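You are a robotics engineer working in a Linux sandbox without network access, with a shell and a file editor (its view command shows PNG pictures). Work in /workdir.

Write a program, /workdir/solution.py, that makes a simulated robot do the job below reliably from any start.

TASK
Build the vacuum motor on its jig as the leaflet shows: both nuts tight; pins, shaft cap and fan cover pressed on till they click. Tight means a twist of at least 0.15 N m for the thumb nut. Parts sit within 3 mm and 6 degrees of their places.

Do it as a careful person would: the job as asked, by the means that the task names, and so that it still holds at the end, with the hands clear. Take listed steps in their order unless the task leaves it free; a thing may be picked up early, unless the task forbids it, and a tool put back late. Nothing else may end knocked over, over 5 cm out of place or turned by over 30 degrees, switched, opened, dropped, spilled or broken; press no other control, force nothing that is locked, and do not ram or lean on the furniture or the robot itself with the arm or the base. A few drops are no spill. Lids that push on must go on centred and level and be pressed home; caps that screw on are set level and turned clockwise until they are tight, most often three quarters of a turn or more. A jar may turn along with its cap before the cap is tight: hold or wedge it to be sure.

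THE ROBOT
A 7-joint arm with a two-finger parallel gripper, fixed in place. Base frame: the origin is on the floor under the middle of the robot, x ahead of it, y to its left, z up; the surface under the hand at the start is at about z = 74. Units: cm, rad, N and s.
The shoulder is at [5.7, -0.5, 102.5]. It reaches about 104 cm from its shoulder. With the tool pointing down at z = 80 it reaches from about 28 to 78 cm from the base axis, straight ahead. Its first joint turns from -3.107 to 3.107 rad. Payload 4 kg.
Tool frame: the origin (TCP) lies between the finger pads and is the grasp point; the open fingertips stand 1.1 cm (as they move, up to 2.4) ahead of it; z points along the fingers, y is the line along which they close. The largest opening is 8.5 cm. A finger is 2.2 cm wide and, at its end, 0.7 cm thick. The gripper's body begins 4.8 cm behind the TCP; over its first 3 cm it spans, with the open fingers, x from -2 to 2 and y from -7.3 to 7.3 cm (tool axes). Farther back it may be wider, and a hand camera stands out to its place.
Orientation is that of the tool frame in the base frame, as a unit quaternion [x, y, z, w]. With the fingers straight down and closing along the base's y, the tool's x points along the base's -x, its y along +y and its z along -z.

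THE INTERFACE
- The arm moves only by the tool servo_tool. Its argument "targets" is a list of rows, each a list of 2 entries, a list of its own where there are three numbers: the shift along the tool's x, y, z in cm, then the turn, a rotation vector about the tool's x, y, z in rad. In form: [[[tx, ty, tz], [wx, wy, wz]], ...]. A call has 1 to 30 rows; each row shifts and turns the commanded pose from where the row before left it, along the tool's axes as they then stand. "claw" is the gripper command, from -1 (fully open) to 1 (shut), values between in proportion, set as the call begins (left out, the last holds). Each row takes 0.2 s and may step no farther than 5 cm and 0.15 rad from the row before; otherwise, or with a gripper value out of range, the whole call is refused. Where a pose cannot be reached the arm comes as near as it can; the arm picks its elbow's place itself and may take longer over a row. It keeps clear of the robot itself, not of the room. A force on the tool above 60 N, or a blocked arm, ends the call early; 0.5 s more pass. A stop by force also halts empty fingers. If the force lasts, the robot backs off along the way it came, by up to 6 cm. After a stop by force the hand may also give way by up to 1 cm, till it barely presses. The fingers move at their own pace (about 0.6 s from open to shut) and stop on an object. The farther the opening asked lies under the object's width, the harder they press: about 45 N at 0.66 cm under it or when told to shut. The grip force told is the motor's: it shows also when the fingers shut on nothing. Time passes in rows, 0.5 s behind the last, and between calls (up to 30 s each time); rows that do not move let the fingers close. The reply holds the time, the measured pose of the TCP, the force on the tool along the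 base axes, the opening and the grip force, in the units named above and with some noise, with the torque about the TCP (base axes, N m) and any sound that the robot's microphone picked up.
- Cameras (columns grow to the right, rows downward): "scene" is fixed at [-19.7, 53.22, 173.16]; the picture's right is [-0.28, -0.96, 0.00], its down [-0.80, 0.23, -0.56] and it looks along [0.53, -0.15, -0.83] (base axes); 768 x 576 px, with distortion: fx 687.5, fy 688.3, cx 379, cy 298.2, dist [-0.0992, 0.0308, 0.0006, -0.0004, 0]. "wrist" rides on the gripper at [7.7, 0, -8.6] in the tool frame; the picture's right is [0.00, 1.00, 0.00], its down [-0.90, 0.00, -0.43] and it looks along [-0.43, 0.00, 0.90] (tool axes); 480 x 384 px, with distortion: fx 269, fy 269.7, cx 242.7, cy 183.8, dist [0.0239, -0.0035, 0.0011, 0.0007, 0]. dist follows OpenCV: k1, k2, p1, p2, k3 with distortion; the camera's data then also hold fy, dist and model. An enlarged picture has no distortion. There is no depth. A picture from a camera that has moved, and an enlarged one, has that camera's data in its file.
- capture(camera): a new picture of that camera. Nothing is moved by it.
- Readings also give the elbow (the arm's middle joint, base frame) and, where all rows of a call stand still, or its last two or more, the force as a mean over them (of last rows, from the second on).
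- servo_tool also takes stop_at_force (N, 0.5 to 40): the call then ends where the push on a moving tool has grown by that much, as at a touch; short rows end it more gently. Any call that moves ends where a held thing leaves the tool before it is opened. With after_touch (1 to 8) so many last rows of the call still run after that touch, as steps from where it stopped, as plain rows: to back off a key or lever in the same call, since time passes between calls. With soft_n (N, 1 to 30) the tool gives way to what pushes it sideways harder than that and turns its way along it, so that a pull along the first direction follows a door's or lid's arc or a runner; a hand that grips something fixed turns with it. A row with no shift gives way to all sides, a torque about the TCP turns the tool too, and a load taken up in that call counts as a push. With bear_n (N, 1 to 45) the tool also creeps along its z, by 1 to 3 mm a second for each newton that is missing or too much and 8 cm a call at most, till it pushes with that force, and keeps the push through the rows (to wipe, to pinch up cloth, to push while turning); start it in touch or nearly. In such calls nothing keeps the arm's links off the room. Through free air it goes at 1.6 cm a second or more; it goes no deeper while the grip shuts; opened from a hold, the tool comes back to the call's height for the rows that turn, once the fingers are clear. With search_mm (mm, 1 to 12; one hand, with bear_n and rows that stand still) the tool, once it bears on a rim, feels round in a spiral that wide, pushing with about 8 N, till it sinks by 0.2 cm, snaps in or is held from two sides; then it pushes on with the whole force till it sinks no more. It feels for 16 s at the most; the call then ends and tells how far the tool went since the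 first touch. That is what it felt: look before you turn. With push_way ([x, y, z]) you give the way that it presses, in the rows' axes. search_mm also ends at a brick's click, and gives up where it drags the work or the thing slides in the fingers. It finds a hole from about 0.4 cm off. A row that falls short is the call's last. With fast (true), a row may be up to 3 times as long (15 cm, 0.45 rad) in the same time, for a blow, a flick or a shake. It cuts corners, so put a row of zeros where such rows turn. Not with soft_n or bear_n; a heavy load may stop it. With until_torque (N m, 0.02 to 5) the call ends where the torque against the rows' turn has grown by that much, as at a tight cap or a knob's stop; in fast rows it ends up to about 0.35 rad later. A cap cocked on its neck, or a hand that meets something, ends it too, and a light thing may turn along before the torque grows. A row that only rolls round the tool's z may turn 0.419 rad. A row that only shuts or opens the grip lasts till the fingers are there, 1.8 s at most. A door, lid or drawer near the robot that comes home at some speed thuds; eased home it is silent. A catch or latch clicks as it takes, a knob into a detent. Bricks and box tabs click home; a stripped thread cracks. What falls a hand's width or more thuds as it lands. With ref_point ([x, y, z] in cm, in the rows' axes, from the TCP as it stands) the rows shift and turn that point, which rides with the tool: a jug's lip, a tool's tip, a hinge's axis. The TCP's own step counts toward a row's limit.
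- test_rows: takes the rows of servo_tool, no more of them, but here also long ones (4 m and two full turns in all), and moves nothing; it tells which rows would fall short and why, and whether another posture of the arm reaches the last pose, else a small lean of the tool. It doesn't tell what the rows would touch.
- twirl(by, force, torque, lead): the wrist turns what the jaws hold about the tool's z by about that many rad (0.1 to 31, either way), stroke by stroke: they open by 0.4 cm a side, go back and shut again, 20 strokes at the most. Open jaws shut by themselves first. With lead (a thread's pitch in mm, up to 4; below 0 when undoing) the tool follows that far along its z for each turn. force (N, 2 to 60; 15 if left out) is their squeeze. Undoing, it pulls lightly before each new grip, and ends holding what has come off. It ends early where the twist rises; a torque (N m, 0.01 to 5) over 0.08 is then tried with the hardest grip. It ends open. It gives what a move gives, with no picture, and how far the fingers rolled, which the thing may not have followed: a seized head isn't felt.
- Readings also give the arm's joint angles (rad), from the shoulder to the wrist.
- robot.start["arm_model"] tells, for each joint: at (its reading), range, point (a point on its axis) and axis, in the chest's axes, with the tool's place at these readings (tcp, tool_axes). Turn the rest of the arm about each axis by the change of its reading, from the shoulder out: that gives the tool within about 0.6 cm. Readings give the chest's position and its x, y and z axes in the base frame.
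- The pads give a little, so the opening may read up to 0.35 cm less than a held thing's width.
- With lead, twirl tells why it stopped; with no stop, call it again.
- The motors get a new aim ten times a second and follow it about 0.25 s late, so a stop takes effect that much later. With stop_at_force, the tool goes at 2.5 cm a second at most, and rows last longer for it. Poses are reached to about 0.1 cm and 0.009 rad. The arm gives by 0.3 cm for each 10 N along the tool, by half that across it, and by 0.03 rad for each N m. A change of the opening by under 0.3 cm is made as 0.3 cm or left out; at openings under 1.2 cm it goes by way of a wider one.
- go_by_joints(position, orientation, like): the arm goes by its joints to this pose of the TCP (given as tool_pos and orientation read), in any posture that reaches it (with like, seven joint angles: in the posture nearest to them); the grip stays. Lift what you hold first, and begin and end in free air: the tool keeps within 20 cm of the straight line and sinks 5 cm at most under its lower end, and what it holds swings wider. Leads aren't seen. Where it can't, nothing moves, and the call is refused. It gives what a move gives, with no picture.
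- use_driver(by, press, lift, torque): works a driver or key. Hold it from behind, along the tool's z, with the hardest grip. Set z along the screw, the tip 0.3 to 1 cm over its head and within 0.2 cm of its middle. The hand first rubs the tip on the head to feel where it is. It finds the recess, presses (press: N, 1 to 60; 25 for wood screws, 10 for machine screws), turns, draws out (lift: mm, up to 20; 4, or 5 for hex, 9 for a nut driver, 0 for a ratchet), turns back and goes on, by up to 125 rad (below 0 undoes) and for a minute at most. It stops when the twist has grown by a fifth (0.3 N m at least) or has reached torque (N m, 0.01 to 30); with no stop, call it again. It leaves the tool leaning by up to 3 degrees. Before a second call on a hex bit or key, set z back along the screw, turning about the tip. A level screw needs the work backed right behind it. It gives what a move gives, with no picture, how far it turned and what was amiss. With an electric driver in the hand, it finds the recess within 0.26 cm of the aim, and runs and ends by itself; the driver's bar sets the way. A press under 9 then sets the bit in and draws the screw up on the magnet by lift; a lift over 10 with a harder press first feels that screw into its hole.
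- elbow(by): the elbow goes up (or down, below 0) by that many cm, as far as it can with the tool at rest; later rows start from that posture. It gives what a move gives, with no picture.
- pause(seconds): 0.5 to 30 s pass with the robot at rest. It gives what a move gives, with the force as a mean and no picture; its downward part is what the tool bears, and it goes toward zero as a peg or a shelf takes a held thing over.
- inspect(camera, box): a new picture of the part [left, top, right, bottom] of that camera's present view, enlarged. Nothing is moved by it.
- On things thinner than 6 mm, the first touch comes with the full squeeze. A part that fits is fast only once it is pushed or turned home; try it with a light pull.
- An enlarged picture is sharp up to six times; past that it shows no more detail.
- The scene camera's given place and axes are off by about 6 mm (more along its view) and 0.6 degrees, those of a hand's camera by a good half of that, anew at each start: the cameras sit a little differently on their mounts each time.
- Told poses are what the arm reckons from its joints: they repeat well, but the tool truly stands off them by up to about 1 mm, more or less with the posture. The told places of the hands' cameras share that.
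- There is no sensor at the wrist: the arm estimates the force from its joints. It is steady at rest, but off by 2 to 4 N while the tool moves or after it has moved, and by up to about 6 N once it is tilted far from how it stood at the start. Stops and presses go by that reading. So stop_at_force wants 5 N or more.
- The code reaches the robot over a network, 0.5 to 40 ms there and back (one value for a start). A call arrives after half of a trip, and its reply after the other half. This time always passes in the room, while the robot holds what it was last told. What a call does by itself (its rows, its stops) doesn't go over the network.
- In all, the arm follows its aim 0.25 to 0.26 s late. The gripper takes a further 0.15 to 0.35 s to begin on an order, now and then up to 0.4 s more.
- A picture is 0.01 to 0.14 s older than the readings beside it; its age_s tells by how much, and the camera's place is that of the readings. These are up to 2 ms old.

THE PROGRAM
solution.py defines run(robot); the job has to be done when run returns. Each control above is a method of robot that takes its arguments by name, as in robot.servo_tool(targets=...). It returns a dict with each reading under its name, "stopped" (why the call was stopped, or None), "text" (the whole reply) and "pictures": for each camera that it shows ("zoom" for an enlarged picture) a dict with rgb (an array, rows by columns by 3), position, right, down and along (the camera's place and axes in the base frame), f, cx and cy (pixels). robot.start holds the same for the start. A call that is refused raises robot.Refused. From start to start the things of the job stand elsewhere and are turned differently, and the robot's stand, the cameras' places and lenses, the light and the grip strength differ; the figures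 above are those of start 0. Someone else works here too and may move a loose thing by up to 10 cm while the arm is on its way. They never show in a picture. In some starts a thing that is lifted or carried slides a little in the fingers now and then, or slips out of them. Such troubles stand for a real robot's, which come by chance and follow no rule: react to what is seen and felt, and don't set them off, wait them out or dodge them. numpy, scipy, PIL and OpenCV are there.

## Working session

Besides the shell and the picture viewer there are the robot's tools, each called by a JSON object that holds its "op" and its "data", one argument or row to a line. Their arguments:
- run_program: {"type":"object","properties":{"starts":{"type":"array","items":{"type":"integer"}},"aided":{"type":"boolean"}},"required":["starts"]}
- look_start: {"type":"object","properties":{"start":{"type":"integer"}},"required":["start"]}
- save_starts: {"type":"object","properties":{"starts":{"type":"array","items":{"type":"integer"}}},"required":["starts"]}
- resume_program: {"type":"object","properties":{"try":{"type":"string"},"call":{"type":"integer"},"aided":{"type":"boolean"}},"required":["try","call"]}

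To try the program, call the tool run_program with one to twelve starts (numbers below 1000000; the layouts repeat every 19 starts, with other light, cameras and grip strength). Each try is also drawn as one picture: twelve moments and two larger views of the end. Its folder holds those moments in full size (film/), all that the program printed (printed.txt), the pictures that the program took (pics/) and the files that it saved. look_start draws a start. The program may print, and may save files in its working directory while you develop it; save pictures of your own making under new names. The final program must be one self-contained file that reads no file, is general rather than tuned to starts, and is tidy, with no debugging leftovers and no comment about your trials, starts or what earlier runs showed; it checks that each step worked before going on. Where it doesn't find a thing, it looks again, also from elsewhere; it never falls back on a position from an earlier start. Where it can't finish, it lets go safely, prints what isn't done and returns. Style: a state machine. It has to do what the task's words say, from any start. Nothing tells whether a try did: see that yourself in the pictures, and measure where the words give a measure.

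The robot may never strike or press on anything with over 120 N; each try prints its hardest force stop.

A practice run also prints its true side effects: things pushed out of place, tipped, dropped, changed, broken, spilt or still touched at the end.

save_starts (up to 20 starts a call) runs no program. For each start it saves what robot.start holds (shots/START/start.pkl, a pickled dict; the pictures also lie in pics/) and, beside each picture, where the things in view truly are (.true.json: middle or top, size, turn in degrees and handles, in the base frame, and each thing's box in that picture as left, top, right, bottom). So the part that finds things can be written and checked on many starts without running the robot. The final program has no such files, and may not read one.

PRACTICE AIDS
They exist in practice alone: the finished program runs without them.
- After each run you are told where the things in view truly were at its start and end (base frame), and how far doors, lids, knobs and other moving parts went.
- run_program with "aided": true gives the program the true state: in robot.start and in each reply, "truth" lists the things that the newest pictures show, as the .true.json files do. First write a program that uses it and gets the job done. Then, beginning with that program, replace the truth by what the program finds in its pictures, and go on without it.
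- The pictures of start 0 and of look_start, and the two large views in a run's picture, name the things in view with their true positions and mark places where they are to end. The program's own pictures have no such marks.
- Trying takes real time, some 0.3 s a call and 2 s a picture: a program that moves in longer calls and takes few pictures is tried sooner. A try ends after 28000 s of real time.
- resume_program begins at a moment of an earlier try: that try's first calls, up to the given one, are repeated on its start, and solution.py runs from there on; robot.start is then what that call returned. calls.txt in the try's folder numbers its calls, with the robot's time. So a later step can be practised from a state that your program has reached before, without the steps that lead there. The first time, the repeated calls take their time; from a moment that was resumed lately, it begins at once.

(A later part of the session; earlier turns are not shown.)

{"op": "run_program", "data": {
  "starts": [120,121,122,124,125,126]
}}

```text
start 120: the program ran to its end; ended at 1855 s after 827 calls; force stops 0; side effects: none; picture: runs/051_start120/film.png
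truly, at the start (base frame, cm): end frame middle [29.5, 28.7, 79.8], turned -82.0 degrees; wound stator middle [21.8, 43.7, 76.3], turned 46.0 degrees; wound rotor middle [78.1, -6.7, 76.0], turned 58.0 degrees; fan bracket middle [28.3, 59.2, 75.5], turned -54.0 degrees; shaft spacer middle [69.0, 14.1, 74.5], turned -78.0 degrees; fan impeller middle [40.5, 42.8, 75.0], turned -50.0 degrees; flanged collar middle [64.0, -1.7, 74.5], turned 62.0 degrees; inlet seal middle [56.7, 33.0, 74.5], turned 150.0 degrees; motor bearing middle [58.3, -5.6, 74.4], turned -5.0 degrees; brush holder middle [44.2, 17.8, 74.7], turned 125.0 degrees; motor bearing middle [37.5, 17.9, 74.4], turned 29.0 degrees; brush holder middle [67.3, 24.6, 74.7], turned 60.0 degrees; shaft cap middle [47.0, 4.0, 74.7], turned -14.0 degrees; fan cover middle [89.0, 14.7, 76.7], turned -141.0 degrees; lock pin middle [78.7, -13.7, 74.6], turned 19.0 degrees; lock pin middle [71.3, -8.4, 74.6], turned -167.0 degrees
truly, at the end (base frame, cm): end frame middle [46.3, 27.9, 81.2], turned 136.0 degrees; wound stator middle [46.4, 27.9, 82.1], turned -44.0 degrees; fan bracket middle [46.3, 27.9, 85.1], turned -44.0 degrees; fan impeller middle [46.3, 27.9, 88.7], turned -64.0 degrees; flanged collar middle [46.3, 27.9, 88.3], turned 104.0 degrees; inlet seal middle [46.3, 28.0, 90.3], turned 122.0 degrees; brush holder middle [43.3, 30.9, 78.5], turned 135.0 degrees; shaft cap middle [46.3, 27.9, 89.9], turned -58.0 degrees; fan cover middle [46.3, 27.9, 88.2], turned -110.0 degrees; lock pin middle [43.0, 31.2, 79.4], turned -164.0 degrees; leaflet middle [61.0, 55.0, 87.3], turned -47.0 degrees
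end frame: done
lower bearing: done
stator: done
rotor: done
first brush holder: done
second brush holder: done
first lock pin: done
second lock pin: done
fan bracket: done
upper bearing: done
first thumb nut: done
second thumb nut: done
spacer: done
impeller: done
collar: done
shaft cap: done
fan cover: done
inlet seal: done
The motor is built.

start 121: the program ran to its end; ended at 2005 s after 899 calls; force stops 1, the hardest at 60 N; side effects: none; picture: runs/051_start121/film.png
truly, at the start (base frame, cm): end frame middle [40.7, 26.3, 79.8], turned -47.0 degrees; wound stator middle [26.5, 36.6, 76.3], turned -81.0 degrees; wound rotor middle [56.8, 3.5, 76.0], turned -47.0 degrees; fan bracket middle [43.3, 57.0, 75.5], turned 91.0 degrees; shaft spacer middle [45.4, 15.6, 74.5], turned -107.0 degrees; fan impeller middle [54.5, 36.1, 75.0], turned 154.0 degrees; flanged collar middle [88.2, -10.7, 74.5], turned 7.0 degrees; inlet seal middle [60.7, 1.0, 74.5], turned 92.0 degrees; motor bearing middle [35.4, 19.2, 74.4], turned -27.0 degrees; brush holder middle [72.5, 28.5, 74.7], turned 49.0 degrees; motor bearing middle [77.5, -12.6, 74.4], turned 158.0 degrees; brush holder middle [46.7, 11.6, 74.7], turned -99.0 degrees; shaft cap middle [70.6, 21.1, 74.7], turned 142.0 degrees; fan cover middle [104.8, 12.7, 76.7], turned -119.0 degrees; lock pin middle [66.2, 33.2, 74.6], turned 177.0 degrees; lock pin middle [69.8, 13.1, 74.6], turned -156.0 degrees
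truly, at the end (base frame, cm): end frame middle [60.5, 20.9, 81.2], turned -45.0 degrees; wound stator middle [60.5, 20.9, 82.1], turned -45.0 degrees; fan bracket middle [60.5, 20.9, 85.1], turned 134.0 degrees; fan impeller middle [60.5, 20.9, 88.8], turned 136.0 degrees; flanged collar middle [60.5, 20.9, 88.4], turned 22.0 degrees; inlet seal middle [60.5, 20.9, 90.3], turned 108.0 degrees; brush holder middle [57.5, 23.9, 78.5], turned 135.0 degrees; brush holder middle [63.4, 17.9, 78.5], turned -45.0 degrees; shaft cap middle [60.5, 20.9, 89.9], turned 137.0 degrees; fan cover middle [60.5, 20.9, 88.2], turned -61.0 degrees; lock pin middle [63.8, 17.5, 79.4], turned 60.0 degrees; leaflet middle [85.7, 41.0, 87.3], turned -47.0 degrees
end frame: done
lower bearing: the bearing left the fingers
lower bearing: done
stator: done
rotor: done
first brush holder: done
second brush holder: done
first lock pin: done
second lock pin: done
fan bracket: done
upper bearing: done
first thumb nut: done
second thumb nut: done
spacer: done
impeller: done
collar: done
shaft cap: done
fan cover: done
inlet seal: done
The motor is built.

start 122: the program ran to its end; ended at 1818 s after 826 calls; force stops 0; side effects: none; picture: runs/051_start122/film.png
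truly, at the start (base frame, cm): end frame middle [21.8, 35.1, 79.8], turned -52.0 degrees; wound stator middle [13.9, 49.5, 76.3], turned 121.0 degrees; wound rotor middle [57.4, 15.9, 76.0], turned -65.0 degrees; fan bracket middle [39.4, 61.6, 75.5], turned 46.0 degrees; shaft spacer middle [38.8, 30.4, 74.5], turned 107.0 degrees; fan impeller middle [52.0, 39.0, 75.0], turned -68.0 degrees; flanged collar middle [57.0, 28.1, 74.5], turned 137.0 degrees; inlet seal middle [71.7, 15.5, 74.5], turned 10.0 degrees; motor bearing middle [57.1, 1.5, 74.4], turned -22.0 degrees; brush holder middle [39.6, 44.5, 74.7], turned 43.0 degrees; motor bearing middle [62.5, -4.3, 74.4], turned 73.0 degrees; brush holder middle [51.4, 7.8, 74.7], turned -107.0 degrees; shaft cap middle [68.5, 24.3, 74.7], turned -144.0 degrees; fan cover middle [89.6, 5.5, 76.7], turned 162.0 degrees; lock pin middle [32.8, 24.7, 74.6], turned 73.0 degrees; lock pin middle [38.7, 10.8, 74.6], turned -162.0 degrees
truly, at the end (base frame, cm): end frame middle [49.9, 24.4, 81.2], turned 135.0 degrees; wound stator middle [49.9, 24.4, 82.1], turned 134.0 degrees; wound rotor middle [49.8, 24.4, 82.9], turned 24.0 degrees; fan bracket middle [49.9, 24.4, 85.1], turned -46.0 degrees; fan impeller middle [49.8, 24.4, 88.8], turned -83.0 degrees; flanged collar middle [49.8, 24.4, 88.4], turned 139.0 degrees; inlet seal middle [49.9, 24.4, 90.3], turned 27.0 degrees; motor bearing middle [49.9, 24.4, 76.8], turned -128.0 degrees; brush holder middle [46.9, 27.3, 78.5], turned 134.0 degrees; brush holder middle [52.8, 21.4, 78.5], turned -45.0 degrees; shaft cap middle [49.8, 24.4, 89.9], turned -58.0 degrees; fan cover middle [49.9, 24.4, 88.2], turned -169.0 degrees; lock pin middle [46.6, 27.7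, 79.4], turned -165.0 degrees; lock pin middle [53.1, 21.0, 79.4], turned 45.0 degrees; leaflet middle [73.2, 46.7, 87.3], turned -40.0 degrees
end frame: done
lower bearing: done
stator: done
rotor: done
first brush holder: done
second brush holder: done
first lock pin: done
second lock pin: done
fan bracket: done
upper bearing: done
first thumb nut: done
second thumb nut: done
spacer: done
impeller: done
collar: done
shaft cap: done
fan cover: done
inlet seal: done
The motor is built.

start 124: the program ran to its end; ended at 1880 s after 838 calls; force stops 0; side effects: none; picture: runs/051_start124/film.png
truly, at the start (base frame, cm): end frame middle [57.3, 39.7, 79.8], turned 94.0 degrees; wound stator middle [60.1, 59.0, 76.3], turned 24.0 degrees; wound rotor middle [51.4, -20.6, 76.0], turned 23.0 degrees; fan bracket middle [78.1, 51.6, 75.5], turned -76.0 degrees; shaft spacer middle [47.6, 24.6, 74.5], turned -169.0 degrees; fan impeller middle [74.9, 34.6, 75.0], turned -49.0 degrees; flanged collar middle [72.6, -1.9, 74.5], turned -142.0 degrees; inlet seal middle [81.8, -6.6, 74.5], turned 12.0 degrees; motor bearing middle [70.2, -13.7, 74.4], turned 158.0 degrees; brush holder middle [75.5, 6.1, 74.7], turned -10.0 degrees; motor bearing middle [52.2, 25.6, 74.4], turned -162.0 degrees; brush holder middle [55.8, -1.4, 74.7], turned -59.0 degrees; shaft cap middle [59.1, 24.1, 74.7], turned -65.0 degrees; fan cover middle [72.9, -27.3, 76.7], turned 137.0 degrees; lock pin middle [68.7, 18.4, 76.0], turned -124.0 degrees; lock pin middle [83.0, 24.0, 74.6], turned -152.0 degrees
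truly, at the end (base frame, cm): end frame middle [67.5, 17.0, 81.2], turned 90.0 degrees; wound stator middle [67.6, 17.0, 82.1], turned 90.0 degrees; fan bracket middle [67.5, 17.0, 85.1], turned -90.0 degrees; fan impeller middle [67.6, 17.0, 88.8], turned -64.0 degrees; flanged collar middle [67.6, 17.0, 88.4], turned -107.0 degrees; inlet seal middle [67.6, 17.0, 90.3], turned 28.0 degrees; motor bearing middle [67.5, 17.0, 76.8], turned -40.0 degrees; brush holder middle [67.6, 12.8, 78.5], turned -90.0 degrees; shaft cap middle [67.5, 17.0, 89.9], turned 135.0 degrees; fan cover middle [67.5, 17.0, 88.2], turned 166.0 degrees; lock pin middle [67.5, 12.3, 79.4], turned -29.0 degrees; leaflet middle [97.3, 15.1, 87.3], turned -88.0 degrees
end frame: done
lower bearing: done
stator: the fingers did not get the stator
stator: done
rotor: done
first brush holder: done
second brush holder: done
first lock pin: done
second lock pin: done
fan bracket: done
upper bearing: done
first thumb nut: done
second thumb nut: done
spacer: done
impeller: done
collar: done
shaft cap: done
fan cover: done
inlet seal: done
The motor is built.

start 125: the program ran to its end; ended at 1734 s after 771 calls; force stops 0; side effects: none; picture: runs/051_start125/film.png
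truly, at the start (base frame, cm): end frame middle [16.5, 47.2, 79.8], turned 147.0 degrees; wound stator middle [6.6, 62.7, 76.3], turned 60.0 degrees; wound rotor middle [50.3, 13.7, 76.0], turned 143.0 degrees; fan bracket middle [25.2, 66.5, 75.5], turned 64.0 degrees; shaft spacer middle [61.5, 5.6, 74.5], turned 82.0 degrees; fan impeller middle [42.7, 51.1, 75.0], turned 136.0 degrees; flanged collar middle [69.1, 2.6, 74.5], turned -134.0 degrees; inlet seal middle [66.5, 29.4, 74.5], turned 38.0 degrees; motor bearing middle [71.4, 16.3, 74.4], turned 11.0 degrees; brush holder middle [40.9, 19.7, 74.7], turned -10.0 degrees; motor bearing middle [49.4, 22.7, 74.4], turned -84.0 degrees; brush holder middle [58.2, -1.7, 74.7], turned 142.0 degrees; shaft cap middle [33.6, 32.4, 74.7], turned -32.0 degrees; fan cover middle [85.2, 12.5, 76.7], turned 0.0 degrees; lock pin middle [49.9, 30.3, 76.0], turned 69.0 degrees; lock pin middle [68.3, 11.2, 74.6], turned -102.0 degrees
truly, at the end (base frame, cm): end frame middle [46.3, 35.0, 81.2], turned -46.0 degrees; wound stator middle [46.3, 35.0, 82.1], turned -45.0 degrees; fan bracket middle [46.3, 35.0, 85.1], turned -45.0 degrees; fan impeller middle [46.3, 34.9, 88.7], turned 121.0 degrees; flanged collar middle [46.3, 35.0, 88.3], turned -106.0 degrees; inlet seal middle [46.3, 35.0, 90.3], turned 68.0 degrees; brush holder middle [49.3, 32.0, 78.5], turned -45.0 degrees; motor bearing middle [46.3, 35.0, 76.8], turned -174.0 degrees; brush holder middle [43.4, 38.0, 78.5], turned 135.0 degrees; shaft cap middle [46.3, 35.0, 89.9], turned 134.0 degrees; fan cover middle [46.3, 35.0, 88.2], turned 30.0 degrees; lock pin middle [49.6, 31.6, 79.4], turned -167.0 degrees; leaflet middle [66.2, 56.0, 87.3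], turned -47.0 degrees
end frame: done
lower bearing: done
stator: done
rotor: done
first brush holder: done
second brush holder: done
first lock pin: done
second lock pin: done
fan bracket: done
upper bearing: done
first thumb nut: done
second thumb nut: done
spacer: done
impeller: done
collar: done
shaft cap: done
fan cover: done
inlet seal: done
The motor is built.

start 126: the program ran to its end; ended at 1953 s after 875 calls; force stops 0; side effects: none; picture: runs/051_start126/film.png
truly, at the start (base frame, cm): end frame middle [34.2, 30.3, 79.8], turned -177.0 degrees; wound stator middle [16.2, 39.5, 76.3], turned 40.0 degrees; wound rotor middle [75.1, 20.9, 76.0], turned 70.0 degrees; fan bracket middle [29.7, 61.7, 75.5], turned -154.0 degrees; shaft spacer middle [43.9, 23.7, 74.5], turned -111.0 degrees; fan impeller middle [47.0, 53.0, 75.0], turned -83.0 degrees; flanged collar middle [67.5, 2.8, 74.5], turned -86.0 degrees; inlet seal middle [66.4, 21.7, 74.5], turned 75.0 degrees; motor bearing middle [54.6, 2.7, 74.4], turned 60.0 degrees; brush holder middle [49.8, 13.5, 74.7], turned -21.0 degrees; motor bearing middle [68.8, -9.3, 74.4], turned 174.0 degrees; brush holder middle [58.4, 38.6, 74.7], turned -180.0 degrees; shaft cap middle [57.8, 14.2, 74.7], turned 26.0 degrees; fan cover middle [98.6, 17.3, 76.7], turned 29.0 degrees; lock pin middle [60.1, -5.9, 74.6], turned 88.0 degrees; lock pin middle [55.8, 27.8, 76.0], turned 176.0 degrees
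truly, at the end (base frame, cm): end frame middle [53.4, 28.0, 81.2], turned 135.0 degrees; wound stator middle [53.4, 28.0, 82.1], turned -45.0 degrees; wound rotor middle [53.4, 27.9, 82.9], turned -147.0 degrees; fan bracket middle [53.3, 27.9, 85.1], turned 135.0 degrees; fan impeller middle [53.4, 27.9, 88.8], turned -98.0 degrees; flanged collar middle [53.4, 27.9, 88.4], turned -67.0 degrees; inlet seal middle [53.4, 28.0, 90.3], turned 92.0 degrees; motor bearing middle [53.4, 28.0, 76.8], turned -59.0 degrees; brush holder middle [50.4, 30.9, 78.5], turned 134.0 degrees; shaft cap middle [53.4, 27.9, 89.9], turned -90.0 degrees; fan cover middle [53.3, 27.9, 88.2], turned 119.0 degrees; lock pin middle [50.1, 31.3, 79.4], turned 46.0 degrees; leaflet middle [78.0, 49.0, 87.3], turned -45.0 degrees
end frame: done
lower bearing: the bearing doesn't show under the fingers
lower bearing: done
stator: done
rotor: done
first brush holder: done
second brush holder: done
first lock pin: done
second lock pin: done
fan bracket: done
upper bearing: done
first thumb nut: the thumb nut isn't home
first thumb nut: done
second thumb nut: done
spacer: done
impeller: done
collar: done
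shaft cap: done
fan cover: done
inlet seal: done
The motor is built.
```

```bash
cd /workdir; cmp solution.py dev/final_051.py && echo same; ls runs | tail -7; grep -n -i -E "bearing left|drop|thud|slip" runs/051_start12*/printed.txt runs/051_start12*/calls.txt | head -20
```

```text
same
050_start119
051_start120
051_start121
051_start122
051_start124
051_start125
051_start126
runs/051_start121/printed.txt:2:lower bearing: the bearing left the fingers
```

View /workdir/runs/051_start121/film.png

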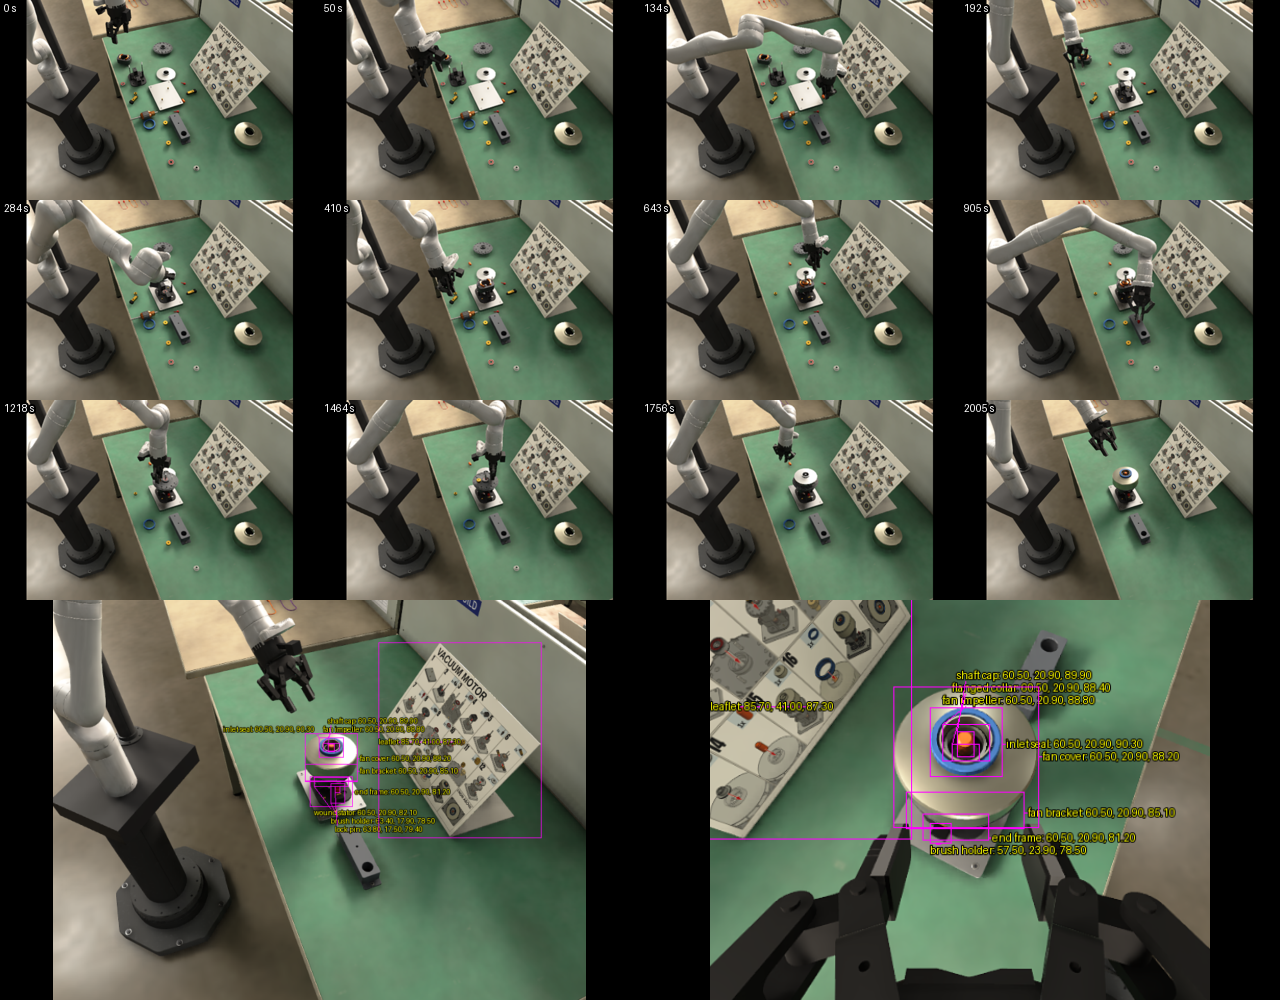

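View /workdir/runs/051_start126/film.png

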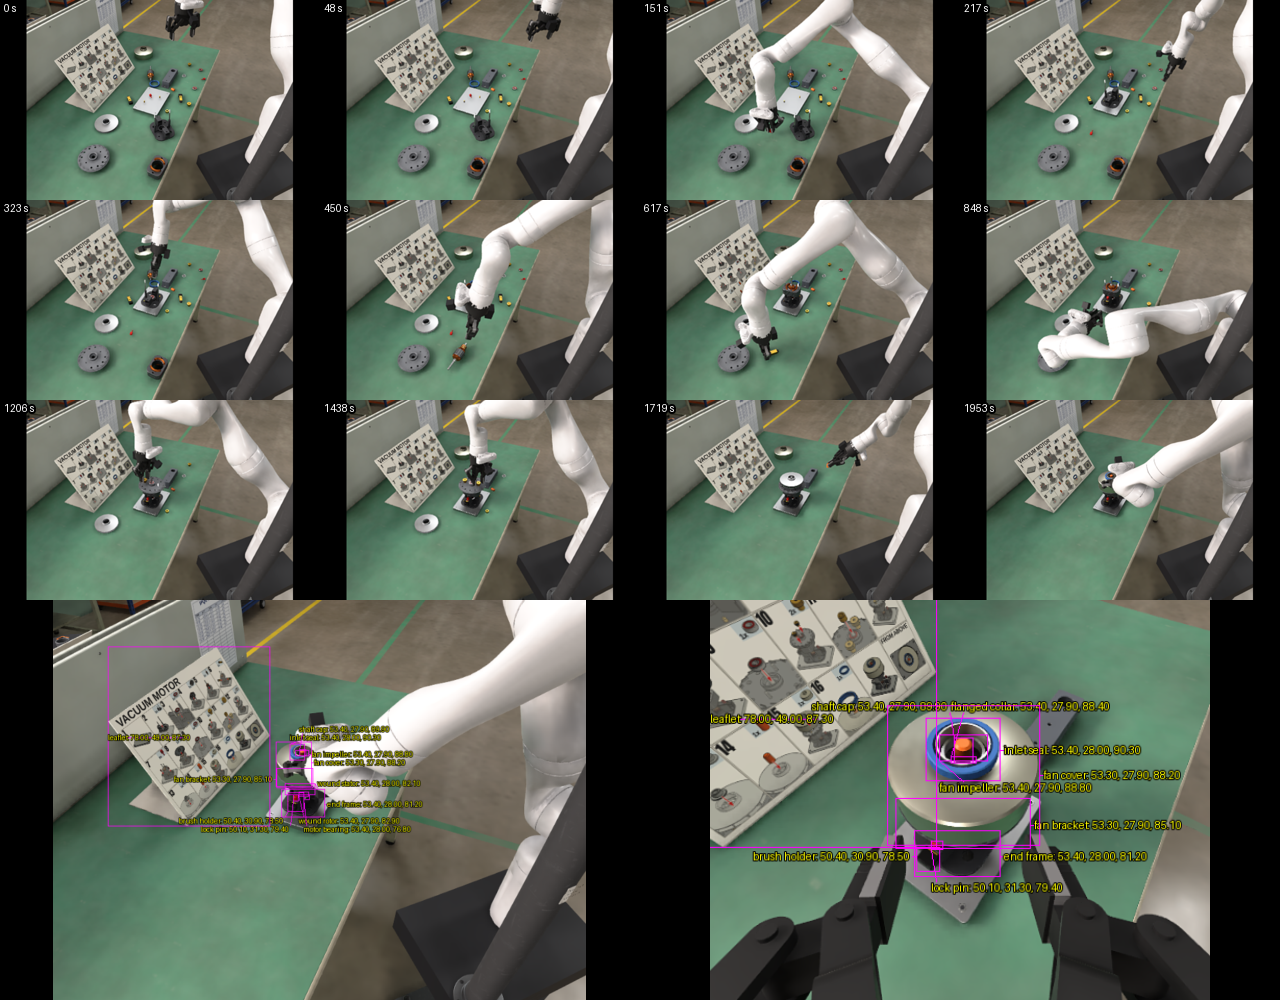

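```bash
cd /workdir; for s in 120 121 122 124 125 126; do d=runs/051_start$s; echo $s $(ls -l --time-style=+%H:%M:%S $d | awk '{print $6,$7}' | tr '\n' ' ') "| pics:" $(ls -ltr --time-style=+%H:%M:%S $d/pics | awk 'NR==2{print $6} END{print $6}' | tr '\n' ' '); done; for d in runs/049_start109 runs/050_start114; do ls -l --time-style=+%H:%M:%S $d | awk '{print $6,$7}' | tr '\n' ' '; echo; done; uptime; df -h /workdir | tail -1
```

```text
120 00:00:00 calls.txt 12:16:30 film 00:00:00 film.png 12:15:43 pics 12:15:44 printed.txt 11:18:37 solution.py | pics: 00:00:00 00:00:00
121 00:00:00 calls.txt 12:21:39 film 00:00:00 film.png 12:20:49 pics 12:20:50 printed.txt 11:18:36 solution.py | pics: 00:00:00 00:00:00
122 00:00:00 calls.txt 12:19:54 film 00:00:00 film.png 12:19:08 pics 12:19:09 printed.txt 11:18:56 solution.py | pics: 00:00:00 00:00:00
124 00:00:00 calls.txt 12:16:46 film 00:00:00 film.png 12:16:07 pics 12:16:08 printed.txt 11:18:56 solution.py | pics: 00:00:00 00:00:00
125 00:00:00 calls.txt 12:12:58 film 00:00:00 film.png 12:12:18 pics 12:12:19 printed.txt 11:18:36 solution.py | pics: 00:00:00 00:00:00
126 00:00:00 calls.txt 12:20:49 film 00:00:00 film.png 12:20:03 pics 12:20:03 printed.txt 11:18:37 solution.py | pics: 00:00:00 00:00:00
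  00:00:00 calls.txt 09:16:09 film 00:00:00 film.png 09:15:38 pics 09:15:38 printed.txt 08:28:30 solution.py 
  00:00:00 calls.txt 10:35:16 film 00:00:00 film.png 10:34:31 fits 10:34:31 log.txt 10:34:30 pics 09:33:03 printed.txt 09:33:03 solution.py 10:34:31 states 
 12:57:52 up 1 day,  9:22,  0 users,  load average: 0.08, 0.03, 0.01
/dev/vda        252G  7.8G   74G  10% /
```

{"op": "run_program", "data": {
  "starts": [127,128,129,130,131,132]
}}

```text
start 127: the program ran to its end; ended at 1582 s after 708 calls; force stops 0; side effects: none; picture: runs/052_start127/film.png
truly, at the start (base frame, cm): end frame middle [37.8, 27.8, 79.8], turned -114.0 degrees; wound stator middle [30.0, 39.8, 76.3], turned 170.0 degrees; wound rotor middle [82.6, 14.9, 76.0], turned -116.0 degrees; fan bracket middle [44.0, 61.2, 75.5], turned 100.0 degrees; shaft spacer middle [54.1, 4.0, 74.5], turned -18.0 degrees; fan impeller middle [48.5, 42.5, 75.0], turned -49.0 degrees; flanged collar middle [65.1, 17.0, 74.5], turned -157.0 degrees; inlet seal middle [69.2, 25.6, 74.5], turned -148.0 degrees; motor bearing middle [74.9, -2.6, 74.4], turned 33.0 degrees; brush holder middle [45.3, 16.7, 74.7], turned 74.0 degrees; motor bearing middle [92.8, 6.8, 74.4], turned -59.0 degrees; brush holder middle [64.8, 34.9, 74.7], turned 167.0 degrees; shaft cap middle [58.5, 8.9, 74.7], turned 63.0 degrees; fan cover middle [90.5, -9.6, 76.7], turned 81.0 degrees; lock pin middle [61.2, 5.6, 74.6], turned -79.0 degrees; lock pin middle [57.5, 22.9, 76.0], turned 72.0 degrees
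truly, at the end (base frame, cm): end frame middle [44.0, 38.2, 79.5], turned 31.0 degrees; wound stator middle [43.6, 38.9, 79.7], turned 31.0 degrees; wound rotor middle [43.2, 39.6, 79.7], turned 22.0 degrees; fan bracket middle [42.1, 41.4, 80.2], turned 31.0 degrees; shaft spacer middle [54.1, 4.0, 74.5], turned -18.0 degrees; fan impeller middle [53.1, 44.3, 75.0], turned -96.0 degrees; flanged collar middle [64.5, -2.9, 74.5], turned -127.0 degrees; inlet seal middle [69.2, 25.6, 74.5], turned -148.0 degrees; brush holder middle [49.0, 38.0, 79.0], turned 31.0 degrees; brush holder middle [41.8, 33.7, 79.0], turned -149.0 degrees; shaft cap middle [58.5, 8.9, 74.7], turned 63.0 degrees; fan cover middle [90.5, -9.6, 76.7], turned 81.0 degrees; thumb nut middle [62.8, 24.9, 76.3], turned -135.0 degrees; leaflet middle [84.3, 40.3, 87.3], turned -49.0 degrees
end frame: done
lower bearing: done
stator: the stator left the fingers
stator: done
rotor: done
first brush holder: done
second brush holder: done
first lock pin: done
second lock pin: the lock pin left the fingers
second lock pin: the fingers did not get the lock pin
second lock pin: done
fan bracket: the fan bracket left the fingers
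fan bracket: done
upper bearing: done
first thumb nut: the thumb nut isn't home
first thumb nut: the thumb nut doesn't show as it was taken
first thumb nut: the thumb nut left the fingers
first thumb nut: neither the thumb nut shows nor what it was put on
Not done: first thumb nut, second thumb nut, spacer, impeller, collar, shaft cap, fan cover, inlet seal

start 128: the program ran to its end; ended at 1846 s after 853 calls; force stops 0; side effects: none; picture: runs/052_start128/film.png
truly, at the start (base frame, cm): end frame middle [34.1, 24.2, 79.8], turned 61.0 degrees; wound stator middle [25.0, 33.6, 76.3], turned 126.0 degrees; wound rotor middle [44.1, 13.7, 76.0], turned 125.0 degrees; fan bracket middle [32.2, 54.6, 75.5], turned 171.0 degrees; shaft spacer middle [53.0, -4.2, 74.5], turned -103.0 degrees; fan impeller middle [45.3, 40.6, 75.0], turned -18.0 degrees; flanged collar middle [61.2, 31.5, 74.5], turned -16.0 degrees; inlet seal middle [73.7, 13.9, 74.5], turned -18.0 degrees; motor bearing middle [87.3, 16.9, 74.4], turned -99.0 degrees; brush holder middle [57.3, 7.0, 74.7], turned 21.0 degrees; motor bearing middle [65.1, 26.8, 74.4], turned 0.0 degrees; brush holder middle [56.8, 36.1, 74.7], turned -147.0 degrees; shaft cap middle [69.9, -10.0, 74.7], turned -86.0 degrees; fan cover middle [81.7, -20.5, 76.7], turned -52.0 degrees; lock pin middle [67.8, -14.2, 74.6], turned -157.0 degrees; lock pin middle [85.7, 8.8, 74.6], turned 97.0 degrees
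truly, at the end (base frame, cm): end frame middle [53.4, 20.9, 81.2], turned -45.0 degrees; wound stator middle [53.4, 20.9, 82.1], turned 135.0 degrees; wound rotor middle [53.4, 20.9, 82.9], turned 44.0 degrees; fan bracket middle [53.4, 20.9, 85.1], turned 135.0 degrees; fan impeller middle [53.5, 21.0, 88.7], turned -33.0 degrees; flanged collar middle [53.4, 21.0, 88.3], turned -16.0 degrees; inlet seal middle [53.4, 21.0, 90.3], turned -15.0 degrees; brush holder middle [56.3, 17.9, 78.5], turned -46.0 degrees; motor bearing middle [53.4, 20.9, 76.8], turned 31.0 degrees; brush holder middle [50.4, 23.9, 78.5], turned 135.0 degrees; shaft cap middle [53.4, 21.0, 89.9], turned 152.0 degrees; fan cover middle [53.4, 20.9, 88.2], turned -7.0 degrees; lock pin middle [56.7, 17.5, 79.4], turned -164.0 degrees
end frame: the end frame left the fingers
end frame: done
lower bearing: done
stator: done
rotor: done
first brush holder: done
second brush holder: done
first lock pin: done
second lock pin: done
fan bracket: done
upper bearing: done
first thumb nut: done
second thumb nut: done
spacer: done
impeller: done
collar: done
shaft cap: done
fan cover: done
inlet seal: done
The motor is built.

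start 129: the program ran to its end; ended at 1940 s after 874 calls; force stops 0; side effects: none; picture: runs/052_start129/film.png
truly, at the start (base frame, cm): end frame middle [36.9, 32.5, 79.8], turned 118.0 degrees; wound stator middle [21.9, 41.3, 76.3], turned -176.0 degrees; wound rotor middle [60.7, 33.3, 76.0], turned 23.0 degrees; fan bracket middle [36.7, 65.3, 75.5], turned -62.0 degrees; shaft spacer middle [68.6, 1.9, 74.5], turned -118.0 degrees; fan impeller middle [43.0, 46.8, 75.0], turned 121.0 degrees; flanged collar middle [45.3, 24.5, 74.5], turned -57.0 degrees; inlet seal middle [54.1, 13.8, 74.5], turned 139.0 degrees; motor bearing middle [78.5, -9.5, 74.4], turned -5.0 degrees; brush holder middle [48.4, 10.6, 74.7], turned 145.0 degrees; motor bearing middle [68.3, 26.3, 74.4], turned -53.0 degrees; brush holder middle [61.5, 41.0, 74.7], turned 150.0 degrees; shaft cap middle [65.6, 22.1, 74.7], turned -35.0 degrees; fan cover middle [85.5, 4.1, 76.7], turned -121.0 degrees; lock pin middle [90.8, 16.6, 74.6], turned -49.0 degrees; lock pin middle [48.4, 16.4, 74.6], turned -13.0 degrees
truly, at the end (base frame, cm): end frame middle [53.4, 27.9, 81.2], turned -45.0 degrees; wound stator middle [53.4, 28.0, 82.1], turned 135.0 degrees; fan bracket middle [53.4, 28.0, 85.1], turned -45.0 degrees; fan impeller middle [53.5, 28.0, 88.7], turned 106.0 degrees; flanged collar middle [53.5, 28.0, 88.3], turned -61.0 degrees; inlet seal middle [53.5, 28.0, 90.3], turned 156.0 degrees; brush holder middle [56.4, 25.0, 78.5], turned -45.0 degrees; motor bearing middle [53.4, 27.9, 76.8], turned -39.0 degrees; brush holder middle [50.5, 30.9, 78.5], turned 135.0 degrees; shaft cap middle [53.5, 27.9, 89.9], turned -60.0 degrees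; fan cover middle [53.4, 28.0, 88.2], turned -107.0 degrees; lock pin middle [50.1, 31.3, 79.4], turned -161.0 degrees; lock pin middle [56.7, 24.6, 79.4], turned -149.0 degrees; leaflet middle [76.2, 51.1, 87.3], turned -56.0 degrees
end frame: done
lower bearing: done
stator: done
rotor: done
first brush holder: done
second brush holder: done
first lock pin: done
second lock pin: done
fan bracket: done
upper bearing: done
first thumb nut: done
second thumb nut: done
spacer: done
impeller: done
collar: done
shaft cap: done
fan cover: done
inlet seal: done
The motor is built.

start 130: the program ran to its end; ended at 1834 s after 868 calls; force stops 0; side effects: none; picture: runs/052_start130/film.png
truly, at the start (base frame, cm): end frame middle [35.2, 27.8, 79.8], turned 118.0 degrees; wound stator middle [26.5, 46.1, 76.3], turned -27.0 degrees; wound rotor middle [88.5, -9.5, 76.0], turned 92.0 degrees; fan bracket middle [42.6, 49.8, 75.5], turned -131.0 degrees; shaft spacer middle [73.3, 17.0, 74.5], turned 99.0 degrees; fan impeller middle [51.4, 36.8, 75.0], turned 45.0 degrees; flanged collar middle [78.4, -13.0, 74.5], turned -48.0 degrees; inlet seal middle [88.4, -0.7, 74.5], turned 67.0 degrees; motor bearing middle [75.4, -9.7, 74.4], turned -104.0 degrees; brush holder middle [52.6, 10.1, 74.7], turned -23.0 degrees; motor bearing middle [77.8, 25.2, 74.4], turned -97.0 degrees; brush holder middle [44.2, 19.9, 74.7], turned 93.0 degrees; shaft cap middle [63.3, -2.3, 74.7], turned 45.0 degrees; fan cover middle [100.1, 13.0, 76.7], turned 179.0 degrees; lock pin middle [76.5, -3.2, 74.6], turned 79.0 degrees; lock pin middle [71.1, 26.4, 74.6], turned 178.0 degrees
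truly, at the end (base frame, cm): end frame middle [60.5, 20.8, 81.2], turned -45.0 degrees; wound stator middle [60.5, 20.9, 82.1], turned -45.0 degrees; fan bracket middle [60.4, 20.8, 85.1], turned 135.0 degrees; fan impeller middle [60.4, 20.8, 88.7], turned 15.0 degrees; flanged collar middle [60.5, 20.9, 88.3], turned -16.0 degrees; inlet seal middle [60.5, 20.9, 90.3], turned 83.0 degrees; brush holder middle [63.4, 17.9, 78.5], turned -44.0 degrees; shaft cap middle [60.5, 20.9, 89.9], turned 106.0 degrees; fan cover middle [60.4, 20.8, 88.2], turned -90.0 degrees; lock pin middle [63.8, 17.5, 79.4], turned 60.0 degrees
end frame: done
lower bearing: done
stator: done
rotor: done
first brush holder: done
second brush holder: the brush holder doesn't show under the fingers
second brush holder: done
first lock pin: done
second lock pin: done
fan bracket: done
upper bearing: done
first thumb nut: the thumb nut left the fingers
first thumb nut: the fingers did not get the thumb nut
first thumb nut: done
second thumb nut: done
spacer: done
impeller: done
collar: done
shaft cap: done
fan cover: done
inlet seal: done
The motor is built.

start 131: the program ran to its end; ended at 2212 s after 990 calls; force stops 12, the hardest at 109 N; side effects: none; picture: runs/052_start131/film.png
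truly, at the start (base frame, cm): end frame middle [21.6, 41.0, 79.8], turned -34.0 degrees; wound stator middle [8.5, 53.2, 76.3], turned 43.0 degrees; wound rotor middle [60.9, 33.2, 76.0], turned -79.0 degrees; fan bracket middle [30.3, 69.3, 75.5], turned 108.0 degrees; shaft spacer middle [27.3, 33.4, 74.5], turned 45.0 degrees; fan impeller middle [39.7, 52.4, 75.0], turned 146.0 degrees; flanged collar middle [43.4, 13.5, 74.5], turned -30.0 degrees; inlet seal middle [71.0, -7.2, 74.5], turned 30.0 degrees; motor bearing middle [63.3, 2.7, 74.4], turned 82.0 degrees; brush holder middle [39.5, 23.8, 74.7], turned -166.0 degrees; motor bearing middle [49.7, 48.0, 74.4], turned 139.0 degrees; brush holder middle [49.7, 23.5, 74.7], turned -160.0 degrees; shaft cap middle [55.3, 6.6, 74.7], turned -12.0 degrees; fan cover middle [82.1, 21.5, 76.7], turned 36.0 degrees; lock pin middle [66.8, 30.2, 74.6], turned -25.0 degrees; lock pin middle [32.3, 35.7, 74.6], turned -111.0 degrees
truly, at the end (base frame, cm): end frame middle [30.0, 46.8, 79.8], turned -118.0 degrees; wound stator middle [29.9, 46.9, 80.7], turned 62.0 degrees; fan bracket middle [30.0, 46.8, 83.7], turned -118.0 degrees; fan impeller middle [29.9, 46.7, 87.4], turned -115.0 degrees; inlet seal middle [71.0, -7.2, 74.5], turned 30.0 degrees; brush holder middle [28.0, 43.1, 77.1], turned -118.0 degrees; motor bearing middle [29.9, 46.8, 75.4], turned -121.0 degrees; shaft cap middle [29.9, 46.8, 88.5], turned -106.0 degrees; fan cover middle [82.1, 21.5, 76.7], turned 36.0 degrees; lock pin middle [27.7, 42.7, 78.0], turned 122.0 degrees
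end frame: done
lower bearing: done
stator: done
rotor: done
first brush holder: done
second brush holder: done
first lock pin: done
second lock pin: done
fan bracket: done
upper bearing: done
first thumb nut: done
second thumb nut: done
spacer: done
impeller: done
collar: done
shaft cap: the shaft cap isn't home
shaft cap: the shaft cap doesn't go in
shaft cap: the shaft cap doesn't go in
shaft cap: the arm does not get there
shaft cap: the arm does not get there
shaft cap: the shaft cap doesn't go in
shaft cap: the arm does not get there
shaft cap: the arm does not get there
shaft cap: the shaft cap doesn't show anywhere
shaft cap: the shaft cap doesn't show anywhere
Not done: shaft cap, fan cover, inlet seal

start 132: the program ran to its end; ended at 1855 s after 852 calls; force stops 0; side effects: none; picture: runs/052_start132/film.png
truly, at the start (base frame, cm): end frame middle [38.3, 32.1, 79.8], turned -145.0 degrees; wound stator middle [22.4, 53.4, 76.3], turned 147.0 degrees; wound rotor middle [48.6, 5.0, 76.0], turned 156.0 degrees; fan bracket middle [41.6, 60.9, 75.5], turned -43.0 degrees; shaft spacer middle [59.0, 34.3, 74.5], turned -43.0 degrees; fan impeller middle [48.9, 42.1, 75.0], turned -55.0 degrees; flanged collar middle [61.4, 9.9, 74.5], turned -14.0 degrees; inlet seal middle [83.5, 13.0, 74.5], turned 134.0 degrees; motor bearing middle [41.4, 20.6, 74.4], turned -101.0 degrees; brush holder middle [64.2, 31.8, 74.7], turned -116.0 degrees; motor bearing middle [43.9, 13.3, 74.4], turned -91.0 degrees; brush holder middle [62.2, -1.4, 74.7], turned -128.0 degrees; shaft cap middle [73.9, 24.1, 74.7], turned -125.0 degrees; fan cover middle [97.6, 8.2, 76.7], turned -116.0 degrees; lock pin middle [66.8, 26.7, 74.6],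 turned 177.0 degrees; lock pin middle [55.2, 4.9, 74.6], turned -50.0 degrees
truly, at the end (base frame, cm): end frame middle [56.9, 24.4, 81.2], turned 134.0 degrees; wound stator middle [56.9, 24.4, 82.1], turned 134.0 degrees; fan bracket middle [56.9, 24.3, 85.1], turned -46.0 degrees; fan impeller middle [56.9, 24.3, 88.7], turned -70.0 degrees; flanged collar middle [56.9, 24.3, 88.3], turned -2.0 degrees; inlet seal middle [56.9, 24.3, 90.3], turned 145.0 degrees; brush holder middle [59.8, 21.4, 78.5], turned -46.0 degrees; brush holder middle [54.0, 27.4, 78.5], turned 134.0 degrees; shaft cap middle [56.9, 24.3, 89.9], turned -56.0 degrees; fan cover middle [56.9, 24.3, 88.2], turned -178.0 degrees; lock pin middle [60.2, 21.0, 79.4], turned 25.0 degrees; leaflet middle [76.3, 42.8, 87.3], turned -48.0 degrees
end frame: done
lower bearing: done
stator: done
rotor: done
first brush holder: done
second brush holder: done
first lock pin: done
second lock pin: done
fan bracket: done
upper bearing: done
first thumb nut: done
second thumb nut: done
spacer: done
impeller: done
collar: done
shaft cap: done
fan cover: done
inlet seal: done
The motor is built.
```

```bash
cd /workdir; tail -n 75 runs/052_start127/calls.txt | cut -c1-230
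```

```text
634 1245.7 s servo_tool
635 1247.5 s servo_tool
636 1309.7 s twirl
637 1310.6 s servo_tool
638 1381.3 s twirl
639 1382.2 s servo_tool
640 1453.2 s twirl
641 1454.1 s servo_tool
642 1455.5 s twirl
643 1456.6 s servo_tool
644 1458.3 s servo_tool
645 1466.5 s go_by_joints
646 1474.4 s go_by_joints
647 1475.7 s servo_tool
648 1475.7 s inspect
649 1483.5 s servo_tool
650 1487.2 s servo_tool
651 1487.2 s inspect
652 1488.5 s servo_tool
653 1490.5 s servo_tool
654 1493.5 s go_by_joints
655 1496.7 s go_by_joints
656 1498.0 s servo_tool
657 1498.0 s inspect
658 1499.3 s servo_tool
659 1500.7 s servo_tool
660 1500.7 s inspect
661 1502.6 s servo_tool
662 1504.1 s servo_tool
663 1505.2 s servo_tool
664 1505.2 s inspect
665 1506.3 s servo_tool
666 1508.7 s servo_tool
667 1508.7 s inspect
668 1511.1 s servo_tool
669 1512.6 s servo_tool
670 1513.7 s servo_tool
671 1515.2 s servo_tool
672 1515.3 s inspect
673 1515.3 s inspect
674 1519.9 s servo_tool
675 1519.9 s inspect
676 1519.9 s inspect
677 1526.4 s go_by_joints
678 1531.5 s go_by_joints
679 1531.5 s inspect
680 1532.8 s servo_tool
681 1537.4 s go_by_joints
682 1537.4 s inspect
683 1539.2 s servo_tool
684 1540.5 s servo_tool
685 1541.6 s servo_tool
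686 1541.6 s inspect
687 1542.7 s servo_tool
688 1545.5 s servo_tool
689 1545.5 s inspect
690 1545.7 s inspect
691 1547.0 s servo_tool
692 1548.2 s servo_tool
693 1550.1 s servo_tool
694 1551.0 s servo_tool
695 1552.3 s servo_tool
696 1553.6 s servo_tool
697 1555.9 s twirl
698 1557.0 s servo_tool
699 1561.5 s servo_tool
700 1561.5 s inspect
701 1563.4 s servo_tool
702 1567.9 s go_by_joints
703 1572.4 s go_by_joints
704 1576.5 s go_by_joints
705 1578.2 s servo_tool
706 1578.2 s inspect
707 1580.6 s servo_tool
708 1581.7 s servo_tool
```

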